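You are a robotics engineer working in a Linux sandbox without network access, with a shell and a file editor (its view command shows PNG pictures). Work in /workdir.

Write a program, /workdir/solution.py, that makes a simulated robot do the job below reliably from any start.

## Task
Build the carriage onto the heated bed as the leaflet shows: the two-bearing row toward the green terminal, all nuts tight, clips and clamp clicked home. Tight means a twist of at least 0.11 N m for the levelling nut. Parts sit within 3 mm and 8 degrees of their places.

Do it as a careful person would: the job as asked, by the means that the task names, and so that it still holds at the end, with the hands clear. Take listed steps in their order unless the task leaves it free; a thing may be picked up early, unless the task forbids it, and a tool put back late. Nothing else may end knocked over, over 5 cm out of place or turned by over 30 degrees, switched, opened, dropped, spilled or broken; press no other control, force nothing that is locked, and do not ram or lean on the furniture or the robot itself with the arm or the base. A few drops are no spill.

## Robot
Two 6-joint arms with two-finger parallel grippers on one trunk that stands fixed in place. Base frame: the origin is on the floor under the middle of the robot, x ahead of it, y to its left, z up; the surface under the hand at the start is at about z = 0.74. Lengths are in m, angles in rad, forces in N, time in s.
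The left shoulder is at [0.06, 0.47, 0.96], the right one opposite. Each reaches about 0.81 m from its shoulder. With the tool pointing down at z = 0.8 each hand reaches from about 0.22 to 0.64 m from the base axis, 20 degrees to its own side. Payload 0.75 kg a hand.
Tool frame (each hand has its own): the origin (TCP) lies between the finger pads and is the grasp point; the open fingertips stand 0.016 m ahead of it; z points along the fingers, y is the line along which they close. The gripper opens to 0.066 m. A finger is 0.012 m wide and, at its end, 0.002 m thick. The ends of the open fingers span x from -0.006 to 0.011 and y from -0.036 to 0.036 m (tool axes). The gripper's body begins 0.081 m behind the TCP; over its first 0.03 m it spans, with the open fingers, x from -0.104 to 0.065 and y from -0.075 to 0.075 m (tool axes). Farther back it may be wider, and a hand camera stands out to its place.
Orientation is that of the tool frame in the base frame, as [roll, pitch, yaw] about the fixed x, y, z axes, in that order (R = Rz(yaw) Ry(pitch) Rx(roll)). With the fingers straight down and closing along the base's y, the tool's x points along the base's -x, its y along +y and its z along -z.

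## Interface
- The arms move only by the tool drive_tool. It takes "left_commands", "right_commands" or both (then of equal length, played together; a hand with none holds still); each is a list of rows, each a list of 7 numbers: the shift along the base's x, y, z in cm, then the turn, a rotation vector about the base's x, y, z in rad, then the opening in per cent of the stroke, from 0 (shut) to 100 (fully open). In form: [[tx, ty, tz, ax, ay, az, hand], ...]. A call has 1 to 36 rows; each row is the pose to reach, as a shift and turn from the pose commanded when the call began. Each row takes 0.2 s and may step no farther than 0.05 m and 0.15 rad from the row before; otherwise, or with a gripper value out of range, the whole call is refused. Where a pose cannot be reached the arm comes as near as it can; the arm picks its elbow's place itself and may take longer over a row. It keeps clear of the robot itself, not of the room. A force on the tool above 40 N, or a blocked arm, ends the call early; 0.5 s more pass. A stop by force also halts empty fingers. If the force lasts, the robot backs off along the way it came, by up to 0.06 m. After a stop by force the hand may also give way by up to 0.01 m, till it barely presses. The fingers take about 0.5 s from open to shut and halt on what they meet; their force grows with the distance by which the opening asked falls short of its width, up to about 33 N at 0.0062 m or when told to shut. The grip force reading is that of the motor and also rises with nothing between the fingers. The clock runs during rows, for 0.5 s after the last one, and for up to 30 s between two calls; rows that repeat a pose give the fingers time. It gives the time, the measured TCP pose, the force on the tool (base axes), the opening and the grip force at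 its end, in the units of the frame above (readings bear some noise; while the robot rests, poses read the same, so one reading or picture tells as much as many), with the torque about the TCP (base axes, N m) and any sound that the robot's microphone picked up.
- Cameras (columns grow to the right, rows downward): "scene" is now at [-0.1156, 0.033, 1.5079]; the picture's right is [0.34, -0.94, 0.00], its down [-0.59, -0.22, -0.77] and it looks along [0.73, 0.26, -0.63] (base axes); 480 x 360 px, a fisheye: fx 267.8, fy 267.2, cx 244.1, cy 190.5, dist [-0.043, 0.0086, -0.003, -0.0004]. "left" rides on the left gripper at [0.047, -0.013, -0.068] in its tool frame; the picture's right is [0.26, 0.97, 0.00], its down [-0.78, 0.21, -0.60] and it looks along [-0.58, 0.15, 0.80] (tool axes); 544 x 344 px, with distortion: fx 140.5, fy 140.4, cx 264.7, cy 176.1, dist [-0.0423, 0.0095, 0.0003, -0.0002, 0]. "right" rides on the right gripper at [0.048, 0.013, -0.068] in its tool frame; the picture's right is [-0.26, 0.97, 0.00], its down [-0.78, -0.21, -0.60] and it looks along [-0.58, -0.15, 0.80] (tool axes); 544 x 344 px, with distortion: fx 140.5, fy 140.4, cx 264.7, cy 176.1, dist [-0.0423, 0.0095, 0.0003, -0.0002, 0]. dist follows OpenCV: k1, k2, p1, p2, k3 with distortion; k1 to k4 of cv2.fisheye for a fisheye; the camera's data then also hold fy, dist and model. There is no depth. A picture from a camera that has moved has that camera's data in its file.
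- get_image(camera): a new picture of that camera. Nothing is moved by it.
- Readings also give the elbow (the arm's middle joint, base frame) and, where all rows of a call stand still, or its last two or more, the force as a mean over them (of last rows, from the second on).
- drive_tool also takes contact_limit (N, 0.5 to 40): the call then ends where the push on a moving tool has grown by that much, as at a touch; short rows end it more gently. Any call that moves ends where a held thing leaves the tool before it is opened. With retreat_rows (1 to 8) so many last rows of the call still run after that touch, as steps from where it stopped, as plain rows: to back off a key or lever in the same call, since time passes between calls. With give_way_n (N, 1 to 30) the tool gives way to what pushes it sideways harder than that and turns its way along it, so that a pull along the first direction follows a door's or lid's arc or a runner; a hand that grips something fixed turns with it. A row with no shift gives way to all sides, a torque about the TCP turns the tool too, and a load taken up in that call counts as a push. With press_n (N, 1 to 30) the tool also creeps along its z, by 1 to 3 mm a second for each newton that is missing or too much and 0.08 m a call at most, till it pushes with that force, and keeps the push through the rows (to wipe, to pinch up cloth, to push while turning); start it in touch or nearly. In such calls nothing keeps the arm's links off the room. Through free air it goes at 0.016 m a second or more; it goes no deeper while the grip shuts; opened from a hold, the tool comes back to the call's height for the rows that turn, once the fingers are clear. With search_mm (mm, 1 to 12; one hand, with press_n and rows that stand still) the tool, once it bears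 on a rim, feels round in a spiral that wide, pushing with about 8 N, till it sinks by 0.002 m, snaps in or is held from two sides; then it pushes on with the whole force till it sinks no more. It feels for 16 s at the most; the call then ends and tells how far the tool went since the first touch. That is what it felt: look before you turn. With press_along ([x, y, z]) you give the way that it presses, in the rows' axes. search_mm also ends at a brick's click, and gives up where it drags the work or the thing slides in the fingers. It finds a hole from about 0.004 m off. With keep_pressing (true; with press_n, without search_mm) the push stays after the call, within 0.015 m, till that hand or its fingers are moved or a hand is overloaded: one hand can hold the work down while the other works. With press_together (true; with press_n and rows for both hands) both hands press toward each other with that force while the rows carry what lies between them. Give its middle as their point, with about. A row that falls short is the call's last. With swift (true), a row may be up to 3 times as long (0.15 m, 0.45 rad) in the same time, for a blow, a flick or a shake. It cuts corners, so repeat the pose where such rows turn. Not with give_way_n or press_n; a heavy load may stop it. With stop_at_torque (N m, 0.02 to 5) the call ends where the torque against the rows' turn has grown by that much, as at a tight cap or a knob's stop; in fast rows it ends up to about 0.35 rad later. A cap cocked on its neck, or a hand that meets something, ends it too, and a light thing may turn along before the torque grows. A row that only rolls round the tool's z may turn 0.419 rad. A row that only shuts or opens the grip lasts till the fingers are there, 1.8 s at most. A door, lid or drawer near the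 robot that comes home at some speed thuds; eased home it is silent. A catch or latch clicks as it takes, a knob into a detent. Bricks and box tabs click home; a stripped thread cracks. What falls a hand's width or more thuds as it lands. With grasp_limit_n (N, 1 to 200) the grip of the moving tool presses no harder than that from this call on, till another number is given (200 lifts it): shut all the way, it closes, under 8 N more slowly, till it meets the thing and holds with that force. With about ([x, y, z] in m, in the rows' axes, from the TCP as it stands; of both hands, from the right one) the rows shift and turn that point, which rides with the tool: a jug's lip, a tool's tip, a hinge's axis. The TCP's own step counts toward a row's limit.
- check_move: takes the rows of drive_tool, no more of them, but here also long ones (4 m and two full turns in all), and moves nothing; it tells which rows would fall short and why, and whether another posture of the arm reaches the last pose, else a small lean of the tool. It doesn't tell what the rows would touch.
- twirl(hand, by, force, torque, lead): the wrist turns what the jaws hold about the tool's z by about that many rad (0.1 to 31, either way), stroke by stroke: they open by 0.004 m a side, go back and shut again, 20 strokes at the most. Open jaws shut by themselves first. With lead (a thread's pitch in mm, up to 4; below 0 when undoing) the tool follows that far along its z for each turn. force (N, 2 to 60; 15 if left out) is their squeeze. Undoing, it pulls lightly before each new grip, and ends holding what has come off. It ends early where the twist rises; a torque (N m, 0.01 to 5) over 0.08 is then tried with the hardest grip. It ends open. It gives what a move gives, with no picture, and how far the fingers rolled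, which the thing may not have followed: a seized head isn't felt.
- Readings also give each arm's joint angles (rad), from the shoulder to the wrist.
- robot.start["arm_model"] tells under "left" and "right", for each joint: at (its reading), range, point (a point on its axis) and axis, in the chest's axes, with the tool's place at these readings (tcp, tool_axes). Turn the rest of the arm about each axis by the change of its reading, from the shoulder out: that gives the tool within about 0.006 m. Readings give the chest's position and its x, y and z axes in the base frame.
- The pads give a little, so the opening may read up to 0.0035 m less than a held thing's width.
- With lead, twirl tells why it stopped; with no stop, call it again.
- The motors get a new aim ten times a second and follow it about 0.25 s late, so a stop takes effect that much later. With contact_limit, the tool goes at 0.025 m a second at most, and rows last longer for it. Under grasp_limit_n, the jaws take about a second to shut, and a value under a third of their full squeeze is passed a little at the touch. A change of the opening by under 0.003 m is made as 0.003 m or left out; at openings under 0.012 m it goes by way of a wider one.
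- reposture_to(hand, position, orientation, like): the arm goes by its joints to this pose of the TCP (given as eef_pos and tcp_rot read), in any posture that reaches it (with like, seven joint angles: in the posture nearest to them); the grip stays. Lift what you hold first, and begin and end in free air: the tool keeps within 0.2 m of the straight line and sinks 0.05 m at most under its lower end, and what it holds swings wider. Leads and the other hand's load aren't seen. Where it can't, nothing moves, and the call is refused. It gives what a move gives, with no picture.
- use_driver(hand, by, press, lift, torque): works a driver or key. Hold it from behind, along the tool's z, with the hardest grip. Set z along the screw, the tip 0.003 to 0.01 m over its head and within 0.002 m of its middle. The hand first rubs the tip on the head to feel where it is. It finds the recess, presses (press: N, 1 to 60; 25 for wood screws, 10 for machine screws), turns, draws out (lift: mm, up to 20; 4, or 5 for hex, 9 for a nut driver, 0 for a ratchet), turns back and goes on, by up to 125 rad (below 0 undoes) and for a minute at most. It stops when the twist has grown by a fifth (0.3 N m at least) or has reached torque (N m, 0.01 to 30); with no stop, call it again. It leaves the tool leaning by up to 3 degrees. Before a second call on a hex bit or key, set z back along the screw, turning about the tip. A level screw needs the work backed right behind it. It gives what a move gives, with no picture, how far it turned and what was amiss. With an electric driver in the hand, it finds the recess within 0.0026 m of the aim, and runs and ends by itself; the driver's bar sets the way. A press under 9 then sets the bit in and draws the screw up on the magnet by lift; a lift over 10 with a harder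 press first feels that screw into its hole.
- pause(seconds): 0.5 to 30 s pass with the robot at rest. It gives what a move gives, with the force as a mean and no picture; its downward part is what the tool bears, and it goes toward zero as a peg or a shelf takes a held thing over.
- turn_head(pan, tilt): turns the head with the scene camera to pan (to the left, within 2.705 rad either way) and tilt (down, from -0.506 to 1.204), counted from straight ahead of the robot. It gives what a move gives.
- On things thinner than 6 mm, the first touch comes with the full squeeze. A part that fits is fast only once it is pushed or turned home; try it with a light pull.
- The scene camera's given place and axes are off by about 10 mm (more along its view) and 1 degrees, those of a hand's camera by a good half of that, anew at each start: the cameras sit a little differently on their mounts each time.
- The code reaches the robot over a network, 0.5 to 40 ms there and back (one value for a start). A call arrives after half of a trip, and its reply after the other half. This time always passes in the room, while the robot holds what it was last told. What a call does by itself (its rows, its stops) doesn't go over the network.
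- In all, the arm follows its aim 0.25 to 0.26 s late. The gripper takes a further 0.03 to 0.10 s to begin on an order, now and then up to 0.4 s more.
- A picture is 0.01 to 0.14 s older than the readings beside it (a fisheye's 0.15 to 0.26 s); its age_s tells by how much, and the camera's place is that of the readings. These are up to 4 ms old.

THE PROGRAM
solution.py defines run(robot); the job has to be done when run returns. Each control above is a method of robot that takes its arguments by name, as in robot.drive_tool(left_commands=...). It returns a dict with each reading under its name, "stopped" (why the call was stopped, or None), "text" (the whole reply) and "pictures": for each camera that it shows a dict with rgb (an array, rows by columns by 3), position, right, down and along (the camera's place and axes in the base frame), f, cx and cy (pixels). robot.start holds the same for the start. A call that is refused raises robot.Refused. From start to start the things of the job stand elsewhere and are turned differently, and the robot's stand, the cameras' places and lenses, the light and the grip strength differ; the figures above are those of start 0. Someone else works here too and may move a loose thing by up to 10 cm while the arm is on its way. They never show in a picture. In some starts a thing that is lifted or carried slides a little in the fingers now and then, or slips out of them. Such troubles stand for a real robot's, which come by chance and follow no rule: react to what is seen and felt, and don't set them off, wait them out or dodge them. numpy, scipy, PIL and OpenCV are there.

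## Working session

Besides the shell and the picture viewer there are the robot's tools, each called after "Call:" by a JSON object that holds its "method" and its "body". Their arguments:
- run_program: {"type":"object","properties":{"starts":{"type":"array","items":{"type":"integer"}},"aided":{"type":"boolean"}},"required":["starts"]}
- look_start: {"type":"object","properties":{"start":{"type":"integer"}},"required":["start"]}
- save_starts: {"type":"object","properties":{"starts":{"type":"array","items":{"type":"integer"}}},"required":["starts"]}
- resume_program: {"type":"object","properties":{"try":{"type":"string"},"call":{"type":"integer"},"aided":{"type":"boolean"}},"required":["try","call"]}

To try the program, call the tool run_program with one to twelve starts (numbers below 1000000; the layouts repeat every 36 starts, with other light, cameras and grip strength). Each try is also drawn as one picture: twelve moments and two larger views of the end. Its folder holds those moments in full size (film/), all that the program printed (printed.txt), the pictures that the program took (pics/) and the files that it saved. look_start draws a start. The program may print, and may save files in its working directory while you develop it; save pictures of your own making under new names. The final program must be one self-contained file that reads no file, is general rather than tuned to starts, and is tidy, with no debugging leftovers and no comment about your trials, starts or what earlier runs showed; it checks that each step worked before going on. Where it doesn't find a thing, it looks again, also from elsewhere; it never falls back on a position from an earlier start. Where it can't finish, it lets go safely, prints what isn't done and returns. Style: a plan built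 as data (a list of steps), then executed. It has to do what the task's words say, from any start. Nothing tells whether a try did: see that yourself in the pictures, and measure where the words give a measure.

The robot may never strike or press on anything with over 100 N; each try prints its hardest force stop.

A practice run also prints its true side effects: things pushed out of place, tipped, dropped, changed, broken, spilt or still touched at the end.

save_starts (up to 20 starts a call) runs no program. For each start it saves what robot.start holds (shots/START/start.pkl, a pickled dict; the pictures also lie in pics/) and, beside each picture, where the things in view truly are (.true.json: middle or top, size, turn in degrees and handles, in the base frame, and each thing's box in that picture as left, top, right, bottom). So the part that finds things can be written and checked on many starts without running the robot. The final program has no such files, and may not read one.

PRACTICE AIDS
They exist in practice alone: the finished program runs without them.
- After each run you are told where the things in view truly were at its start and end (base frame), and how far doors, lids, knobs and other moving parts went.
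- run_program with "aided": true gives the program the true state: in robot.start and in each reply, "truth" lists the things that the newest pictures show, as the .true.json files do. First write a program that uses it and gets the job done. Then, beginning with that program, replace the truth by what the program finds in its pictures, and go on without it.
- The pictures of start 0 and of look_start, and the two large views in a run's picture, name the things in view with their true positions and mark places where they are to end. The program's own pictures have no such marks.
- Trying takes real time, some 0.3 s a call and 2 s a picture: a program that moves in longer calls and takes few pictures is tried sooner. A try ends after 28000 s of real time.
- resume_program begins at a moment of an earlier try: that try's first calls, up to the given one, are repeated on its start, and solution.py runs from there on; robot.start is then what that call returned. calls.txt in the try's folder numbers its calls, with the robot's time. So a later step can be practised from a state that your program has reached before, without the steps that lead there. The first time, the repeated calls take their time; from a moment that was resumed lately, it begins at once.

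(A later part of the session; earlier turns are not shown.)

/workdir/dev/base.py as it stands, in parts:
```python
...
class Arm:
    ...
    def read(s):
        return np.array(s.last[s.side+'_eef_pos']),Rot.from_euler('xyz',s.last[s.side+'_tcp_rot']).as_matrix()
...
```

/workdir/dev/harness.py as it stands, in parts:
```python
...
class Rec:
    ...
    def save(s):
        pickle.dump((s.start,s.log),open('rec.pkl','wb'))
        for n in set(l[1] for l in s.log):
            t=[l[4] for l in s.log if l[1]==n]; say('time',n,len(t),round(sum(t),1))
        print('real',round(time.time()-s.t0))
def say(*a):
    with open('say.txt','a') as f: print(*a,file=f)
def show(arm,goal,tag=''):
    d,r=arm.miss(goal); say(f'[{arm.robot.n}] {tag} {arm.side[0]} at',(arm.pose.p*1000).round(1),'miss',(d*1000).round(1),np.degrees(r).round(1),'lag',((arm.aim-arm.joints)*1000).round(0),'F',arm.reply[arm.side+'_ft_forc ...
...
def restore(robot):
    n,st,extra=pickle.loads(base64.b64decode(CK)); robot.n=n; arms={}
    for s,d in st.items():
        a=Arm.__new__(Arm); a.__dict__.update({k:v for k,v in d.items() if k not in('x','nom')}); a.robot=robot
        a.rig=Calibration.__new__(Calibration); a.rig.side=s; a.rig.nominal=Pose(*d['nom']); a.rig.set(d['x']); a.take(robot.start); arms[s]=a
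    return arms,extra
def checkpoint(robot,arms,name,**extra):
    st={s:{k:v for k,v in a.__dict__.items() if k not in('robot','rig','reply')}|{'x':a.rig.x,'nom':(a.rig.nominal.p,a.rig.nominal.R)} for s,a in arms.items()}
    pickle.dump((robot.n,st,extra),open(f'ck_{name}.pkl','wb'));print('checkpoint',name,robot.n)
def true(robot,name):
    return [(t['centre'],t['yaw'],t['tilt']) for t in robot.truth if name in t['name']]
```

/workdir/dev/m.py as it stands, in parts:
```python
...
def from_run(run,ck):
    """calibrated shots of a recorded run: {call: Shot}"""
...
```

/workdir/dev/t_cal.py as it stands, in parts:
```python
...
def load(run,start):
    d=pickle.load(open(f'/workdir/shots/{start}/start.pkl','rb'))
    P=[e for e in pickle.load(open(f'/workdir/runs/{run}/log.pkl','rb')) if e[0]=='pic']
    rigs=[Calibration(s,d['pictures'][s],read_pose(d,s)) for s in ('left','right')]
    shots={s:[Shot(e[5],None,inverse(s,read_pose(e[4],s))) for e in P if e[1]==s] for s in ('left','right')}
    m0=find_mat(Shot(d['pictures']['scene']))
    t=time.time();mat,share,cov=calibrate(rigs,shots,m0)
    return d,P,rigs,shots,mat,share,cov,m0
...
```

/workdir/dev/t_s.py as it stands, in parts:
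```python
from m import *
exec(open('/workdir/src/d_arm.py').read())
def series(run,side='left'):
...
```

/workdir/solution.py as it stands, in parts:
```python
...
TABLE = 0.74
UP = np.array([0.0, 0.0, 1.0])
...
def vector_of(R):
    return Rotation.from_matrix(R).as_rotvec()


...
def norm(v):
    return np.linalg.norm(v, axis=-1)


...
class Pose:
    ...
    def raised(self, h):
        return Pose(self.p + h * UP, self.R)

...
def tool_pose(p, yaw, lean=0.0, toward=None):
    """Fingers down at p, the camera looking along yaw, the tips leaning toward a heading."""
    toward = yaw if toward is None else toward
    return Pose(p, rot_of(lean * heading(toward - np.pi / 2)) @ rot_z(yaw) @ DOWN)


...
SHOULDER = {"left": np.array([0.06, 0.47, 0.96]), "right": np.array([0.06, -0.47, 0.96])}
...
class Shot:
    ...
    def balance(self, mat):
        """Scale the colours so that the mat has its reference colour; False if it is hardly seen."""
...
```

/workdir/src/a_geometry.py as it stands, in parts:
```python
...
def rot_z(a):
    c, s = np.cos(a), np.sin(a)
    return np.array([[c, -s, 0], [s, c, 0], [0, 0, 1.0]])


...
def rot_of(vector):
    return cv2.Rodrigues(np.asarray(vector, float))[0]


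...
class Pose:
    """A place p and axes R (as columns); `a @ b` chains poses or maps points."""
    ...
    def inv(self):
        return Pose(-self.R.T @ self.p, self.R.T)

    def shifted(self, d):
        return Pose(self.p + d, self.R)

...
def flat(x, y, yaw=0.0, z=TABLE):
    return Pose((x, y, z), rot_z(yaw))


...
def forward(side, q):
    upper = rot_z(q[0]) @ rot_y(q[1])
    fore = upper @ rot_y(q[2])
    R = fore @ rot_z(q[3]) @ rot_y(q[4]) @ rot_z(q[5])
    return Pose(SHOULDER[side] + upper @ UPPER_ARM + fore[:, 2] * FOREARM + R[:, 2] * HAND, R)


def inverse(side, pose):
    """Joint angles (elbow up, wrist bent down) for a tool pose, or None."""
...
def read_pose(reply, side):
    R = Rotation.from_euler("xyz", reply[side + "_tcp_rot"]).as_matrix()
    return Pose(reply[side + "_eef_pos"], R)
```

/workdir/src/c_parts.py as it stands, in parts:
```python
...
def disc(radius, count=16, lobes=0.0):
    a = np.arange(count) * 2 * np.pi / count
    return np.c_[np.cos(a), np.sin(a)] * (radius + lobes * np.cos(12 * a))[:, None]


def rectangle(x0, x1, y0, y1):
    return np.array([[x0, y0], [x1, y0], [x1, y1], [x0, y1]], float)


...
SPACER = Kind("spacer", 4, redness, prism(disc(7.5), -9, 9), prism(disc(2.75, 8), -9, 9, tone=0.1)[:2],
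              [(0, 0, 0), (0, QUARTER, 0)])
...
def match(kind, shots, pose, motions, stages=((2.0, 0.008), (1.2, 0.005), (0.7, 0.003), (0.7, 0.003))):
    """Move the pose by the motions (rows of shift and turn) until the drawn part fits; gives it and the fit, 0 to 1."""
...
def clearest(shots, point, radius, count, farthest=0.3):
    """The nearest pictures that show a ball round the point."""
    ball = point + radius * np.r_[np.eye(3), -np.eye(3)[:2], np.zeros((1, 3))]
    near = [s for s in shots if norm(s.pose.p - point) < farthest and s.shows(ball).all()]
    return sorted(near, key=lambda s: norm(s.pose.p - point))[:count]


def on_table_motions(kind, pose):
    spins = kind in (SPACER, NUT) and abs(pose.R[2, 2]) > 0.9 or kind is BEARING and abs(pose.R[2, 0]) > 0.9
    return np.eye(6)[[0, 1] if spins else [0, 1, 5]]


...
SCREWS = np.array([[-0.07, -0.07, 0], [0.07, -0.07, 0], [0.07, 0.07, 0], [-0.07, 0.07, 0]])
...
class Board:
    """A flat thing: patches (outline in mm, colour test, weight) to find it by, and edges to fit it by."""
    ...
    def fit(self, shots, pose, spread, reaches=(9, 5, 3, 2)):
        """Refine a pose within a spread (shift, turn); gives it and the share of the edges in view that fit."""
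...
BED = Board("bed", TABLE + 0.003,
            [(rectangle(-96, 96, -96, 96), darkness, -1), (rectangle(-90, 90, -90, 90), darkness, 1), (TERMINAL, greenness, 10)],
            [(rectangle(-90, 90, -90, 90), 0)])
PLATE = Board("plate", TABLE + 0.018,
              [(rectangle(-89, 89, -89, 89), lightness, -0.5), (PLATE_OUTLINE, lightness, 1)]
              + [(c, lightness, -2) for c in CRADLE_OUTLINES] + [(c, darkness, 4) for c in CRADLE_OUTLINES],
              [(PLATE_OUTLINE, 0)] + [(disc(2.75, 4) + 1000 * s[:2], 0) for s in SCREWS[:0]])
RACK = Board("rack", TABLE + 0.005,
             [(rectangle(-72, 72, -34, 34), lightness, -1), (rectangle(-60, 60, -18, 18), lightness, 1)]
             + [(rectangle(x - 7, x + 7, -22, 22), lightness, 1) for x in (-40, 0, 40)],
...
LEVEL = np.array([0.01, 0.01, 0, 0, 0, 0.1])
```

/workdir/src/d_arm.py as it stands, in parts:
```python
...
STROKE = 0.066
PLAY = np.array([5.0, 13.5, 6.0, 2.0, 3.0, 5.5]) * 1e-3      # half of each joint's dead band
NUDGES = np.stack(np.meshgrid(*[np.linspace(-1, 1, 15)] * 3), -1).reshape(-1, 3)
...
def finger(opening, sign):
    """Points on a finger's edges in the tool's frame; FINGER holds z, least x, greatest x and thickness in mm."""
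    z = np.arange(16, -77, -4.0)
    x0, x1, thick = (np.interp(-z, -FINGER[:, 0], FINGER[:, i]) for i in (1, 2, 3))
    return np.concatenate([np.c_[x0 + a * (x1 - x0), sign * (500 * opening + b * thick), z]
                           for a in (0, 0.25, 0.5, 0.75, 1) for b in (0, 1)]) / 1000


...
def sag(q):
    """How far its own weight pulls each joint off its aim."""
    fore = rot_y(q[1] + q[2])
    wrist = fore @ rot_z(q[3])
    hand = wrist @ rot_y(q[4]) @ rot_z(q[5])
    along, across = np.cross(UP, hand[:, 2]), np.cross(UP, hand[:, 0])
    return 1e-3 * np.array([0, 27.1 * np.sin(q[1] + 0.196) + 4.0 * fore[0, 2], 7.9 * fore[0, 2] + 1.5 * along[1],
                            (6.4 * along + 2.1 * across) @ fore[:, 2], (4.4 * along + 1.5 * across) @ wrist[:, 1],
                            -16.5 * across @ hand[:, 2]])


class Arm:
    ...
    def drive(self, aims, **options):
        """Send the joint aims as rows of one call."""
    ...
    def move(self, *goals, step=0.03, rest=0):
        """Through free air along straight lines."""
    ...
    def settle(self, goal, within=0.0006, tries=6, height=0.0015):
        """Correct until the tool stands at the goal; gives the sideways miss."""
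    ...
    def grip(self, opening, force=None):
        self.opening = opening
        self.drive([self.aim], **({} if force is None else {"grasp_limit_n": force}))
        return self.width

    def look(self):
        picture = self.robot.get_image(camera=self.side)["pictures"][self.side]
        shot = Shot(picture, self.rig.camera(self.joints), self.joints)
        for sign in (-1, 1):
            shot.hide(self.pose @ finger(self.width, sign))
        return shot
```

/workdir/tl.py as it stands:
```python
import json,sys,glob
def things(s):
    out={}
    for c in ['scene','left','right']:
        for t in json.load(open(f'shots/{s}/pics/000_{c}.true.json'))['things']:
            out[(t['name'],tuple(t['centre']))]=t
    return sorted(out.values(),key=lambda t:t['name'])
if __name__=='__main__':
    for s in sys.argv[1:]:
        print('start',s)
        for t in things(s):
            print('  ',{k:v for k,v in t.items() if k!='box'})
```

View /tmp/m.png

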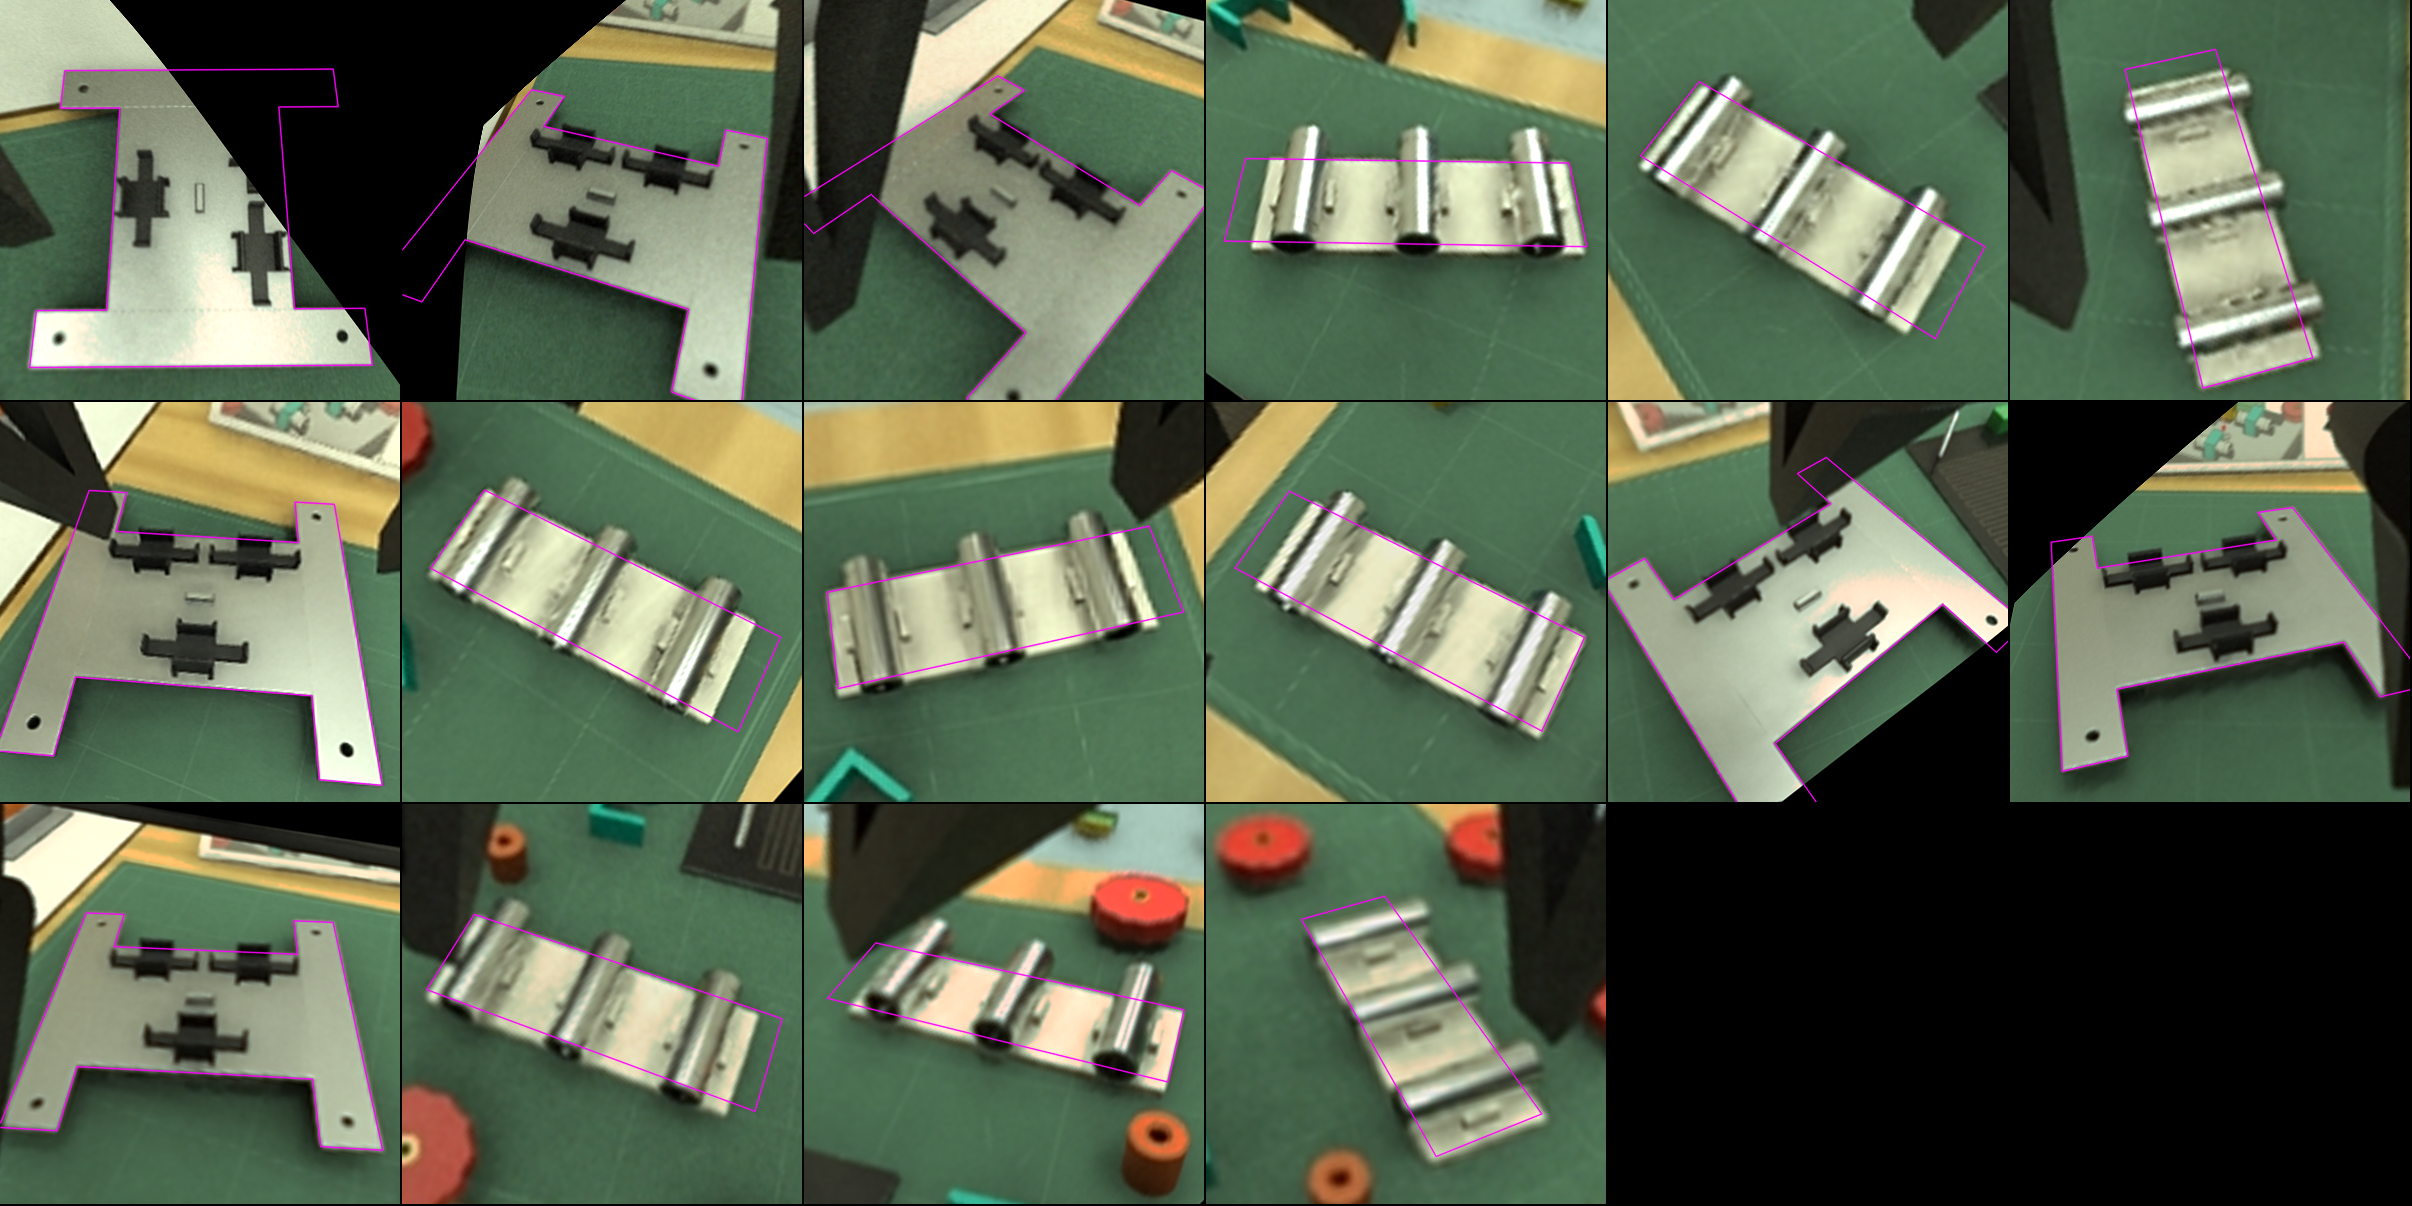

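```bash
cd /workdir/dev && cat > t_b2.py <<'EOF'
from m import *
sys.path.insert(0,'/workdir');os.chdir('/workdir')
from tl import things
out=pickle.load(open('/tmp/boards.pkl','rb'))
D={}
for st in (0,1,7,10,13,20):
    S,rigs,mat,log=from_run(f'014_start{st}','ck_cal.pkl');A=[s for n,s in S.items() if n<58];T=things(st)
    c=np.mean([u['centre'] for u in T if 'linear' in u['name']],0)-(np.array([u['centre'] for u in T if 'bed' in u['name']][0])-out[st,'bed'][0])
    D[st]=(clearest(A,c,0.02,8),flat(c[0],c[1],Pose(*out[st,'rack']).yaw,0.745),A,T)
for L in (53,54,55,56):
  for W in (18,19,20):
    B=Board('r',0.745,[],[(rectangle(-L,L,-W,W),0)])
    r=[B.fit(A,p,LEVEL+[0,0,0.003,0,0,0],(5,3,2)) for A,p,_,_ in D.values()]
    print(L,W,np.mean([f for p,f in r]).round(2),np.mean([p.p[2] for p,f in r]).round(4))
for st,(A,p,AA,T) in D.items():
    o=[]
    for x in (-0.04,0,0.04):
        g=p@Pose((x,0,0.0075),rot_z(np.pi/2));sh=clearest(AA,g.p,0.015,4)
        for d in ((0.003,0.003),(-0.003,-0.002)):
            q,f=match(BEARING,sh,g.shifted([*d,0]),np.eye(6)[[0,1,5]]);e=g.inv()@q;o.append(f'{f:.2f}{(e.p[:2]*1000).round(1)}{np.degrees(e.yaw):.1f}')
    print(st,*o)
EOF
python3 t_b2.py
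```

```text
53 18 0.51 0.7472
53 19 0.7 0.746
53 20 0.78 0.7445
54 18 0.53 0.7476
54 19 0.69 0.7459
54 20 0.77 0.7444
55 18 0.57 0.7474
55 19 0.75 0.7466
55 20 0.77 0.7447
56 18 0.6 0.7458
56 19 0.78 0.7455
56 20 0.86 0.7445
0 0.90[-1.  -0.8]0.2 0.86[-1.2  1.8]0.0 0.85[-1.  -1.2]0.1 0.85[-0.8  0.3]0.1 0.89[-1.2 -2.9]0.6 0.90[-0.7  1.2]0.4
1 0.80[ 0.7 -0.6]0.1 0.69[0.3 3.4]0.3 0.81[ 0.8 -0.8]0.4 0.82[0.2 1.1]0.5 0.73[ 1.2 -2.5]0.7 0.83[0.8 1. ]0.5
7 0.95[0.  1.5]0.3 0.94[0. 0.]-0.0 0.88[-0.1  0.1]-0.0 0.87[-0.1 -1.9]-0.1 0.91[-0.  -1.1]-0.1 0.93[-0.  -2.1]-0.1
10 0.92[-0.3 -1.4]0.2 0.90[-0.5  0.1]0.2 0.83[-0.2 -2.2]0.1 0.85[-0.3 -0. ]-0.0 0.90[-0.3 -2.8]0.3 0.80[-0.2  0.5]0.1
13 0.87[0.3 0.5]-1.5 0.84[-0.2 -1.7]-1.0 0.70[-2.   0.1]-0.6 0.77[-1.1 -2.4]-0.4 0.93[-1.1 -1.2]-0.4 0.93[-1.1 -1.4]-0.4
20 0.89[-0.6  0.8]-0.6 0.88[-0.6  0.8]-0.5 0.89[-0.6  1.4]-0.6 0.90[-0.4  1. ]-0.5 0.88[-0.3  1.5]-0.2 0.74[ 0.6 -1.1]-1.1
```

```bash
cd /workdir && python3 - <<'EOF'
p='/workdir/src/c_parts.py';s=open(p).read()
s=s.replace('"plate", TABLE + 0.018','"plate", TABLE + 0.0172').replace('"rack", TABLE + 0.005','"rack", TABLE + 0.0045')
s=s.replace("rectangle(-72, 72, -34, 34)","rectangle(-68, 68, -34, 34)").replace("rectangle(-60, 60, -18, 18)","rectangle(-56, 56, -20, 20)")
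s=s.replace(" + [(disc(2.75, 4) + 1000 * s[:2], 0) for s in SCREWS[:0]]","")
open(p,'w').write(s)
p='/workdir/src/d_arm.py';s=open(p).read()
s=s.replace("PLAY = np.array([5.0, 13.5, 6.0, 2.0, 3.0, 5.5])","PLAY = np.array([5.0, 13.0, 8.0, 2.0, 3.0, 5.5])").replace("7.9 * fore[0, 2] + 1.5","9.4 * fore[0, 2] + 1.5")
open(p,'w').write(s)
EOF
cat > dev/x.py <<'EOF'
PARK={'left':tool_pose((0.30,0.45,0.95),0),'right':tool_pose((0.30,-0.45,0.95),0)}
def mm(v): return (np.array(v)*1000).round(1)
def see(arm):
    s=arm.look();s.balance(MAT);return s
def grasp(point,yaw,lean=0,floor=TABLE+0.003,at=(0.0015,0,0.006)):
    g=tool_pose(point,yaw,lean);g=g.shifted(-g.R@at)
    return g.raised(max(0,floor-(g@finger(0.02,1))[:,2].min()))
def pick(arm,kind,pose,gof,width,force=None,motions=None):
    arm.opening=min(STROKE,width+0.024)
    g=gof(pose);arm.move(g.raised(0.07),g.raised(0.035),rest=1)
    pose,f=match(kind,[see(arm)],pose,on_table_motions(kind,pose))
    g2=gof(pose);say('hover',kind.name,round(f,2),mm(g2.p-g.p),true(arm.robot,kind.name)[:0]);g=g2
    arm.move(g.raised(0.02),g,step=0.012);show(arm,g,'down');arm.settle(g,0.0015,2,0.002)
    w=arm.grip(0,force);show(arm,g,'gripped');h0=arm.pose.inv()@pose
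    arm.move(arm.pose.raised(0.05),rest=1);h,f=inhand(arm,kind,h0,motions);say('inhand',mm(h0.p),mm(h.p),round(f,2),np.degrees(vector_of(h.R@h0.R.T)).round(1),w)
    return h
def inhand(arm,kind,h,motions=None):
    T=arm.pose;h=Pose(h.p*[1,0,1],h.R)
    M=np.array([np.r_[np.cross(T.R[:,1],UP),0,0,0],np.r_[T.R[:,1],0,0,0]]) if motions is None else motions(T)
    p,f=match(kind,[see(arm)],T@h,M);return T.inv()@p,f
def text(arm): say('   TEXT',' | '.join(l for l in arm.reply['text'].split('\n') if not l.startswith(('left_','right_','chest','head','clock'))))
def near(robot,name,p):
    t=[t for t in robot.truth if name in t['name']]
    if not t: return None
    t=min(t,key=lambda t:norm(np.array(t['centre'])-p));return t['centre'],t['yaw'],t['tilt']
def radial(side,p): d=p-SHOULDER[side];return np.arctan2(d[1],d[0])
EOF
cat > dev/e8.py <<'EOF'
def run(robot):
    global MAT
    robot=Rec(robot)
    try:
        arms,extra=restore(robot);MAT=flat(*extra['mat']);L,R=arms['left'],arms['right']
        bed=flat(0.4903,0.0352,np.radians(-94),BED.top);sc=bed@SCREWS;say(sc)
        jobs=[(L,(0.337,0.082),(0.43,0.11),0,0,0),(L,(0.314,0.139),(0.57,0.10),0.35,0.0035,1),(L,(0.384,0.313),(0.56,-0.04),0.75,0,0),(L,(0.297,0.311),(0.42,-0.03),0.3,0.003,2)]
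        for arm,p,t,lean,off,mode in jobs:
            i=np.argmin(norm(sc[:,:2]-t));P=flat(*p,0,0)@SPACER.rests[0]
            h=pick(arm,SPACER,P,lambda P:grasp(P.p,radial(arm.side,P.p),lean),0.015,12)
            def tool(z):
                g=tool_pose((0,0,0),radial(arm.side,sc[i]),lean);return g.shifted(bed@SCREWS[i]+[off,0,z+0.009]-g@h.p)
            arm.move(arm.pose.raised(0.03),tool(0.07),tool(0.05),rest=1)
            s=see(arm);b,f=BED.fit([s],bed,LEVEL*0.3,(3,2));say('bed',mm(b@SCREWS[i]-bed@SCREWS[i]),round(f,2),mm(np.sqrt(np.diag(BED.cov))))
            if f>0.5: bed=b
            arm.move(tool(0.040),step=0.005);show(arm,tool(0.04),'over');arm.settle(tool(0.04),0.0007,3,0.002);show(arm,tool(0.04),'settled')
            see(arm);say('truth',near(robot,'spacer',sc[i]),true(robot,'bed'),mm(arm.pose@h.p))
            if mode==0:
                for z in (0.03,0.015,0.0):
                    arm.move(tool(z),step=0.004);show(arm,tool(z),'lower')
            else:
                t0=arm.reply['clock'];arm.drive([arm.aim]*2,press_n=6,search_mm=5,press_along=[0,0,-1]);show(arm,tool(0),'search');text(arm);say(arm.reply['clock']-t0)
                arm.drive([arm.aim]);show(arm,tool(0),'still')
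                arm.aim=arm.joints-sag(arm.joints)+arm.play
            see(arm);say('truth',near(robot,'spacer',sc[i]),true(robot,'bed'),mm(arm.pose@h.p))
            arm.grip(0.03);arm.move(arm.pose.raised(0.07));show(arm,tool(0),'up')
        L.move(PARK['left']);checkpoint(robot,arms,'sp',mat=extra['mat'])
    finally: robot.save()
EOF
cat > build.py <<'EOF'
import sys,glob,base64
# build.py [experiment.py [checkpoint.pkl]]
parts=[open(f).read().strip('\n') for f in sorted(glob.glob('/workdir/src/*.py'))]
if len(sys.argv)>1:
    parts.append(open('/workdir/dev/harness.py').read())
    if '/e' in sys.argv[1]: parts.append(open('/workdir/dev/x.py').read())
    parts.append('CK=%r'%(base64.b64encode(open(sys.argv[2],'rb').read()) if len(sys.argv)>2 else None))
    parts.append(open(sys.argv[1]).read())
open('/workdir/solution.py','w').write('\n\n\n'.join(parts)+'\n')
compile(open('/workdir/solution.py').read(),'solution.py','exec')
EOF
python3 build.py dev/e8.py runs/014_start7/ck_cal.pkl
```

```text
(no output)
```

Call:
{"method": "resume_program", "body": {"try": "014_start7", "call": 58, "aided": true}}

```text
start 7: the program crashed; ended at 142 s after 41 calls; force stops 0; side effects: none; picture: runs/015_start7/film.png
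truly, at the start (base frame, m): heated bed middle [0.495, 0.035, 0.76], turned -94.0 degrees; carriage plate middle [0.561, 0.244, 0.762], turned -98.0 degrees; silicone spacer middle [0.388, 0.313, 0.749], turned -128.0 degrees; silicone spacer middle [0.318, 0.138, 0.749], turned 21.0 degrees; silicone spacer middle [0.301, 0.31, 0.749], turned 38.0 degrees; silicone spacer middle [0.341, 0.082, 0.749], turned -81.0 degrees; linear bearing middle [0.386, -0.221, 0.752], turned 174.0 degrees; linear bearing middle [0.426, -0.225, 0.752], turned 174.0 degrees; linear bearing middle [0.466, -0.229, 0.752], turned 174.0 degrees; levelling nut middle [0.34, 0.013, 0.748], turned -51.0 degrees; levelling nut middle [0.725, -0.262, 0.748], turned -75.0 degrees; levelling nut middle [0.624, -0.155, 0.748], turned -1.0 degrees; levelling nut middle [0.53, -0.191, 0.748], turned -147.0 degrees; bearing clip middle [0.406, 0.269, 0.747], turned -79.0 degrees; bearing clip middle [0.378, -0.103, 0.747], turned -34.0 degrees; bearing clip middle [0.323, -0.066, 0.747], turned -104.0 degrees
truly, at the end (base frame, m): heated bed middle [0.495, 0.035, 0.76], turned -94.0 degrees; carriage plate middle [0.561, 0.244, 0.762], turned -98.0 degrees; silicone spacer middle [0.388, 0.313, 0.749], turned -128.0 degrees; silicone spacer middle [0.442, 0.107, 0.751], turned -134.0 degrees; linear bearing middle [0.386, -0.221, 0.752], turned 174.0 degrees; linear bearing middle [0.426, -0.225, 0.752], turned 174.0 degrees; linear bearing middle [0.466, -0.229, 0.752], turned 174.0 degrees; levelling nut middle [0.34, 0.013, 0.748], turned -51.0 degrees; levelling nut middle [0.725, -0.262, 0.748], turned -75.0 degrees; levelling nut middle [0.624, -0.155, 0.748], turned -1.0 degrees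; levelling nut middle [0.53, -0.191, 0.748], turned -147.0 degrees; bearing clip middle [0.406, 0.269, 0.747], turned -79.0 degrees; bearing clip middle [0.378, -0.103, 0.747], turned -34.0 degrees; bearing clip middle [0.323, -0.066, 0.747], turned -104.0 degrees; belt clamp middle [0.358, 0.211, 0.746], turned 63.0 degrees; carriage rest middle [0.561, 0.244, 0.747], turned -98.0 degrees
real 85
Traceback (most recent call last):
  File "solution.py", line 974, in run
    h=pick(arm,SPACER,P,lambda P:grasp(P.p,radial(arm.side,P.p),lean),0.015,12)
  File "solution.py", line 945, in pick
    arm.move(g.raised(0.02),g,step=0.012);show(arm,g,'down');arm.settle(g,0.0015,2,0.002)
    ~~~~~~~~^^^^^^^^^^^^^^^^^^^^^^^^^^^^^
  File "solution.py", line 845, in move
    stopped = self.follow(path, rest)
  File "solution.py", line 836, in follow
    if self.drive(aims[i:i + 36], **options):
       ~~~~~~~~~~^^^^^^^^^^^^^^^^^^^^^^^^^^^
  File "solution.py", line 799, in drive
    self.take(self.robot.drive_tool(**{self.side + "_commands": rows}, **options))
              ~~~~~~~~~~~~~~~~~~~~~^^^^^^^^^^^^^^^^^^^^^^^^^^^^^^^^^^^^^^^^^^^^^^
  File "solution.py", line 905, in call
    t=time.time(); r=getattr(s.r,name)(**kw); s.n+=1
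                     ~~~~~~~~~~~~~~~~~^^^^^^
Refused: row 1 steps farther than a row can; nothing moved
```

```bash
cd /workdir && cat runs/015_start7/say.txt
```

```text
[[ 0.4254  0.1099  0.743 ]
 [ 0.4156 -0.0297  0.743 ]
 [ 0.5552 -0.0395  0.743 ]
 [ 0.565   0.1001  0.743 ]]
hover spacer 0.97 [-1.   0.8  0. ] []
[61] down l at [335.7  82.4 757.8] miss [ 1.1 -0.8  1.2] [-0.3 -0.3  0.3] lag [ -1. -14.   1.   0.  -6. -11.] F [-0.8, 1.5, 2.9] w 0.039  
[62] gripped l at [336.4  82.2 756.2] miss [ 0.5 -0.6  2.8] [ 0.  0. -0.] lag [ -2. -15.  -4.  -1.   7.  -5.] F [-0.4, 1.5, 3.3] w 0.0148  
inhand [0.7 0.1 7.2] [ 1.1 -0.5  7.2] 0.97 [0. 0. 0.] 0.0148
bed [-0.4 -0.3  0. ] 0.95 [0.4 0.6 0.  0.  0.  6.6]
[67] over l at [427.2 109.4 799.3] miss [-1.  -0.2 -0.1] [-0.  -0.1  0.2] lag [ -7. -16. -10.   3.  -6. -12.] F [-7.9, 6.6, 1.6] w 0.0148  
[70] settled l at [427.1 105.9 801.4] miss [-0.9  3.3 -2.2] [0.3 0.2 0.4] lag [  5. -25.   5.   2.  -4.  -3.] F [2.8, -4.7, -0.7] w 0.0148  
truth ([0.432, 0.106, 0.794], -75.0, 0) [([0.495, 0.035, 0.76], -94.0, 0)] [426.  106.3 794.2]
[72] lower l at [427.9 106.7 794.8] miss [-1.7  2.4 -5.6] [0.6 0.6 0.3] lag [  6.  -4.   2.   2.   1. -10.] F [2.8, -4.7, 8.7] w 0.0151  
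[73] lower l at [429.8 105.1 787.3] miss [ -3.6   4.  -13. ] [1.1 1.  0.3] lag [  5.   9.   5.   3.  -4. -11.] F [-5.2, 3.7, 14.2] w 0.0143  
[74] lower l at [428.9 106.5 763.3] miss [-2.8  2.7 -4.1] [0.9 0.8 0.2] lag [  4.  -5.  -2.   4.  13. -10.] F [2.6, -3.4, 3.9] w 0.0112  
truth ([0.438, 0.102, 0.765], -134.0, 90) [([0.495, 0.035, 0.76], -94.0, 0)] [427.9 106.8 756.1]
[77] up l at [428.9 106.8 832.8] miss [ -2.8   2.4 -73.6] [1.  0.8 0.2] lag [  1. -37. -21.   2.  11.  -5.] F [-0.9, 0.6, -4.7] w 0.0304  
hover spacer 0.97 [-0.3  0.1  0. ] []
[80] down l at [312.2 140.5 759. ] miss [ 1.1 -0.9  2.1] [-0.3 -0.3  0.4] lag [  2. -11.  -3.  17.  -7. -26.] F [0.0, 0.4, 3.8] w 0.0393  
[82] gripped l at [314.2 137.5 761.9] miss [-0.8  2.1 -0.8] [-0.7 -0.8 -0.3] lag [ -1. -24.  -8.  15.   2. -15.] F [-0.5, -0.8, -1.1] w 0.0151  
inhand [ 5.6  0.6 11.7] [ 3.8 -0.  12.4] 0.97 [ 0. -0. -0.] 0.0151
bed [ 0.5 -1.   0. ] 0.81 [0.1 0.2 0.  0.  0.  2.5]
[87] over l at [568.9  99.6 805.5] miss [-0.6  0.4 -0.6] [0.  0.2 0.1] lag [ -5. -16. -16.   1.  -1.  -8.] F [-11.2, 9.0, 1.3] w 0.0151  
[90] settled l at [569.   99.1 805.5] miss [-0.7  0.9 -0.6] [-0.   0.1  0.1] lag [ -2. -36.   5.   0.  -4.  -5.] F [9.4, -5.7, -1.4] w 0.0151  
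truth ([0.574, 0.099, 0.793], 38.0, 1) [([0.495, 0.035, 0.76], -94.0, 0)] [569.5  98.6 792.6]
[92] search l at [574.3 100.  765.5] miss [-6.1 -0.  -0.6] [ 1.   2.2 -0. ] lag [ -7. -93. -33.  -7. 132.  -3.] F [0.5, -0.1, 2.5] w 0.0148 stopped in row 2 (left hand): it sank and bears again, or is held from two sides; the commanded pose is now the measured one 
   TEXT left joints allow a turn about the tool's z of: [2.967, -2.967] | the left tool went since the first touch: [0.0032, 0.0023, -0.0359] | stopped in row 2 (left hand): it sank and bears again, or is held from two sides; the commanded pose is now the measured one
9.799999999999997
[93] still l at [574.4  99.9 765.6] miss [-6.2  0.1 -0.7] [ 1.1  2.2 -0. ] lag [ -7. -94. -32.  -7. 131.  -3.] F [-0.5, -0.4, -0.2] w 0.0148  
truth ([0.579, 0.1, 0.754], 40.0, 8) [([0.495, 0.035, 0.76], -94.0, 0)] [575.5  99.2 752.7]
[96] up l at [569.  103.9 819.5] miss [ -0.7  -3.9 -54.6] [ 0.1  1.  -0.1] lag [ -4. -52. -45.  -4.  16.   9.] F [-0.3, -0.2, -3.9] w 0.0299  
hover spacer 0.0 [0. 0. 0.] []
time drive_tool 29 67.9
time get_image 11 17.0
```

```bash
cd /workdir/dev && cat > t_s2.py <<'EOF'
from m import *
def series(run,ck,side='left'):
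    start,log=pickle.load(open(f'/workdir/runs/{run}/rec.pkl','rb'))
    n,st,extra=pickle.load(open(ck,'rb'));cmd=forward(side,st[side]['aim']);out=[]
    for n,name,kw,r,t in log:
        if name=='drive_tool' and side+'_commands' in kw:
            row=np.array(kw[side+'_commands'][-1]);cmd=Pose(cmd.p+row[:3]/100,rot_of(row[3:6])@cmd.R)
            a=inverse(side,cmd);q=inverse(side,read_pose(r,side))
            out.append((n,len(kw[side+'_commands']),a,q,a+sag(q)-q,cmd,read_pose(r,side),r))
    return out
if __name__=='__main__':
    o=series(sys.argv[1],sys.argv[2])
    for (n0,k0,a0,q0,p0,c0,t0,_),(n,k,a,q,p,c,t,r) in zip(o,o[1:]):
        print(n,k,'cmd',((c.p-c0.p)*1000).round(1),'tcp',((t.p-t0.p)*1000).round(1),'daim',((a-a0)*1000).round(0),'moved',((q-q0)*1000).round(0),'play',(p*1000).round(0))
EOF
python3 t_s2.py 015_start7 ../runs/014_start7/ck_cal.pkl | head -24; python3 t_s.py | head -40
```

```text
61 4 cmd [ -0.3   0.8 -34.8] tcp [ -0.9   0.2 -33.7] daim [  2.  66.  13.  -3. -79. -11.] moved [ -0.  66.   9.  -3. -74.  -1.] play [ -1.  10.   8.   0.  -7. -11.]
62 1 cmd [0. 0. 0.] tcp [ 0.6 -0.2 -1.6] daim [0. 0. 0. 0. 0. 0.] moved [  0.   1.   5.   2. -13.  -6.] play [-2.  9.  3. -1.  5. -5.]
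63 3 cmd [ 2.9 -6.2 63.7] tcp [-0.6  0.  49.8] daim [  -2. -120.  -23.   -1.  107.    7.] moved [ -0. -99.  -9.  -3. 108.   7.] play [ -4. -13. -10.   1.   5.  -5.]
65 8 cmd [ 89.7  38.1 -12.1] tcp [89.7 33.1  0.5] daim [ 183.  134. -206.    4.  106.   -6.] moved [ 180.  109. -211.    1.  113.   -0.] play [ -1.  14.  -4.   3.  -3. -11.]
67 2 cmd [-0.1 -7.9 -5.5] tcp [ 1.6 -4.9 -6.9] daim [-11.  16. -10.   0. -22.  -1.] moved [ -5.  20. -13.   0. -17.   0.] play [ -7.  10.  -2.   3.  -8. -11.]
68 1 cmd [-0.9 -2.5  2.2] tcp [-0.5 -3.2  2.1] daim [-5.  0. -9.  0.  8. -5.] moved [-5.  0. -8.  0.  4. -1.] play [ -7.  11.  -3.   3.  -3. -15.]
69 1 cmd [ 2.   4.  -0.9] tcp [ 0.4 -0.4  0.1] daim [ 8. -3.  9. -0. -6.  8.] moved [-0. -1.  1.  0. -5. -1.] play [ 2.  8.  5.  3. -5. -6.]
70 1 cmd [0.1 2.2 1.7] tcp [ 0.   0.1 -0.1] daim [ 3. -8.  9. -0. -1.  3.] moved [ 0. -0.  1.  0. -0.  0.] play [ 5.  1. 13.  2. -6. -3.]
72 4 cmd [ -1.2   3.7 -17.3] tcp [ 0.8  0.8 -6.6] daim [  3.  28.  11.   0. -22.  -7.] moved [  2.   6.  13.   0. -27.   1.] play [  6.  22.  11.   2.  -1. -10.]
73 6 cmd [  0.2  -0.2 -14.9] tcp [ 1.9 -1.6 -7.6] daim [  0.  27.   4.   0. -31.  -0.] moved [  1.  14.   1.  -1. -26.   1.] play [  5.  35.  13.   3.  -5. -11.]
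74 8 cmd [  0.2  -0.2 -14.9] tcp [ -0.8   1.3 -24. ] daim [  0.  28.   1.   0. -30.  -0.] moved [  1.  42.   8.  -1. -47.  -1.] play [  4.  22.   6.   4.  12. -10.]
76 1 cmd [0. 0. 0.] tcp [-0.3  0.3  0. ] daim [0. 0. 0. 0. 0. 0.] moved [-0.  1. -1.  1.  4. -1.] play [ 5. 21.  7.  3.  8. -9.]
77 3 cmd [ 5.2 -7.5 92. ] tcp [ 0.2  0.1 69.7] daim [  -3. -152.  -47.   -3.  146.    8.] moved [   1. -121.  -27.   -2.  144.    3.] play [  1. -12. -12.   2.  10.  -4.]
78 7 cmd [-123.1   34.6  -60.3] tcp [-116.7   30.2  -39. ] daim [-145. -301.  851.   12. -838.  -17.] moved [-141. -326.  826.   -0. -822.   -4.] play [ -3.   6.  11.  14.  -5. -17.]
80 4 cmd [  3.3  -0.6 -33.3] tcp [ -0.3   1.4 -34.9] daim [   6.   97.   -2.    5. -101.   -5.] moved [  2.  96.   5.   2. -99.   4.] play [  2.   8.   3.  17.  -7. -26.]
81 1 cmd [ 3.  -6.2  9.5] tcp [ 1.3 -1.3  1.9] daim [ -4. -14. -27.   1.  41.  -5.] moved [ -1.  -0. -16.   8.  28.  -7.] play [ -2.  -5.  -8.  10.   5. -24.]
82 1 cmd [0. 0. 0.] tcp [ 0.7 -1.6  1. ] daim [0. 0. 0. 0. 0. 0.] moved [-0.  0. -5. -5.  3. -9.] play [ -1.  -5.  -2.  15.   2. -15.]
83 3 cmd [-0.5 -2.5 54.7] tcp [-0.3 -0.5 49.7] daim [  -3. -141.  -15.  -18.  145.   22.] moved [  -1. -133.  -11.   -9.  146.   15.] play [ -4. -16.  -5.   5.   1.  -9.]
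85 13 cmd [253.6 -24.1  -3.1] tcp [253.  -30.3   0.5] daim [  298.   600. -1102.     2.   507.     1.] moved [  293.   581. -1101.     5.   506.     3.] play [  2.  14.  -4.   3.   2. -11.]
87 2 cmd [ 0.5 -8.8 -4.1] tcp [ 1.8 -4.3 -6.3] daim [-11.  19. -19.   0. -16.  -1.] moved [ -4.  21. -17.   2. -13.  -4.] play [-5. 13. -7.  1. -1. -8.]
88 1 cmd [ 0.9 -0.8  2.4] tcp [ 1.5 -1.3  2.8] daim [ -0.   2. -13.  -0.  11.   0.] moved [ -0.   1. -11.   0.   5.  -0.] play [-5. 14. -9.  1.  5. -7.]
89 1 cmd [-0.7  1.7 -0.3] tcp [ 0.8 -0.6  0.4] daim [ 2. -7. 15. -1. -8.  2.] moved [-0.  3. -6.  0.  1. -0.] play [-3.  5. 12.  0. -4. -5.]
90 1 cmd [-1.2  1.2  3.5] tcp [-2.2  1.4 -3.2] daim [  0. -13.  13.  -0.   0.   0.] moved [-0. -0. 10. -0. -0. -0.] play [-2. -8. 15.  0. -4. -5.]
92 2 cmd [0. 0. 0.] tcp [  5.4   0.8 -40. ] daim [0. 0. 0. 0. 0. 0.] moved [   5.   57.   38.    7. -136.   -2.] play [ -7. -65. -24.  -7. 132.  -3.]
70 20 daim [ 168.  115.   30. -122.] moved [ 163.   93.   18. -114.] play [ 5. 10. 14. -2. -4. -9.]
71 1 daim [-11.  -1.  -0.   1.] moved [ 1.  0.  5. -3.] play [ -7.   8.   9.  -1.   0. -13.]
72 1 daim [ -2.   5. -17.  12.] moved [-4.  1. -0.  8.] play [ -5.  12.  -8.  -3.   4. -10.]
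73 1 daim [  8.   6. -17.  11.] moved [  0.   7. -17.  11.] play [ 3. 12. -9. -1.  5. -3.]
74 1 daim [ 2. -1. -3.  5.] moved [ 0.  1. -4.  6.] play [ 4. 10. -8. -2.  4. -1.]
75 1 daim [  1.  10.  -0. -10.] moved [ 1.  6. -1. -7.] play [ 4. 14. -8. -1.  2. -2.]
76 1 daim [ -0.   1.  29. -29.] moved [  1.   2.  16. -29.] play [ 3. 12.  5. -1.  1. -3.]
77 1 daim [ -2.  10. -11.   1.] moved [-1.  9.  1. -1.] play [ 2. 13. -7. -3.  3. -3.]
78 1 daim [-4.  8. -1. -7.] moved [ 0.  9.  1. -7.] play [-3. 11. -9. -2.  3. -8.]
79 2 daim [  -2. -109.  -36.  112.] moved [ -1. -82. -38. 110.] play [ -3. -17.  -6.  -1.   6.   1.]
80 14 daim [ 369.   43.  111. -120.] moved [ 363.   17.   92. -111.] play [ 2. 10. 11. -2. -3.  0.]
81 1 daim [-14.   4. -20.  15.] moved [-7.  5. -1.  9.] play [-5.  9. -7. -1.  3. -9.]
82 1 daim [  8.   4. -15.  11.] moved [ -1.   2. -14.  11.] play [ 3. 11. -8. -1.  3. -1.]
83 1 daim [ 2.  0.  0. -1.] moved [ 2.  3. -4.  1.] play [ 4.  9. -3. -1.  1.  0.]
84 1 daim [ 1. -4. -2.  6.] moved [ 1. -0.  0.  3.] play [ 5.  5. -5. -1.  3.  0.]
85 1 daim [  0.  12.  -2. -11.] moved [-0.  6. -2. -7.] play [ 5. 11. -5. -2. -1.  1.]
86 1 daim [ -3.   2.  27. -29.] moved [  0.   1.  14. -30.] play [ 2. 12.  8. -2.  0. -1.]
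87 1 daim [ -0.   3.  16. -19.] moved [  1.   6.  14. -17.] play [ 1. 10. 10. -1. -2. -0.]
88 1 daim [ -5.  11. -15.   4.] moved [-1. 11. -1.  0.] play [-3. 10. -4. -3.  2. -4.]
89 2 daim [   0. -107.  -46.  120.] moved [  0. -84. -42. 117.] play [ -3. -15.  -7.  -1.   5.  -9.]
90 11 daim [-405.  236. -161. -546.] moved [-404.  211. -169. -542.] play [ -4.  14.   1.   7.   3. -16.]
91 1 daim [  1.  10. -36.  26.] moved [ -0.   9. -23.  26.] play [ -3.  15. -12.   3.   3. -10.]
92 1 daim [ 0.  3. -9.  6.] moved [ -1.   7. -15.   8.] play [-2. 11. -6. -1.  1. -6.]
93 1 daim [ 0. -3. -6.  8.] moved [ 0. -1. -3.  7.] play [-3.  9. -8. -0.  3. -6.]
94 1 daim [ 1. -3. -2.  6.] moved [ 0.  0. -2.  5.] play [-2.  5. -9. -0.  3. -6.]
95 1 daim [  2.   5.  26. -30.] moved [ -0.  -0.   6. -23.] play [-0. 10. 10. -1. -4. -4.]
96 1 daim [  2.   3.  25. -29.] moved [  1.   2.  25. -29.] play [ 1. 11. 11.  2. -4. -6.]
97 1 daim [ -3.  13. -17.   4.] moved [-0. 12.  0. -0.] play [-2. 13. -6.  2. -0. -7.]
98 1 daim [ -0.   9. -10.   1.] moved [-0. 10. -9. -1.] play [-2. 12. -7.  2.  2. -7.]
99 2 daim [  -1. -109.  -24.  100.] moved [ -0. -81. -23.  99.] play [ -3. -18.  -8.   3.   3.  -4.]
100 10 daim [  10.  278. -438.  690.] moved [   3.  250. -457.  691.] play [  4.  14.  10.  -1.  -0. -11.]
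101 1 daim [ -9.  10. -26.  15.] moved [-0. 10. -9. 13.] play [-5. 14. -7. -1.  2. -9.]
102 1 daim [ -2.   7. -20.  13.] moved [ -1.   9. -25.  16.] play [-6. 12. -2. -1. -2. -8.]
103 1 daim [-1. -1.  3. -2.] moved [-1. -0.  1. -3.] play [-6. 11.  0. -0. -1. -9.]
104 1 daim [  0.  11. -11.  -1.] moved [-1. 11. -9.  0.] play [-5. 12. -2. -1. -1. -9.]
105 1 daim [  0.  -6.  22. -17.] moved [  0.   3.   2. -10.] play [-5.  3. 18. -0. -8. -7.]
106 1 daim [  0.  -3.  21. -18.] moved [  0.  -1.  25. -19.] play [-5.  1. 14. -1. -7. -7.]
107 1 daim [  1.   4.  16. -20.] moved [ -0.  -1.  19. -23.] play [-4.  7. 11. -0. -4. -6.]
```

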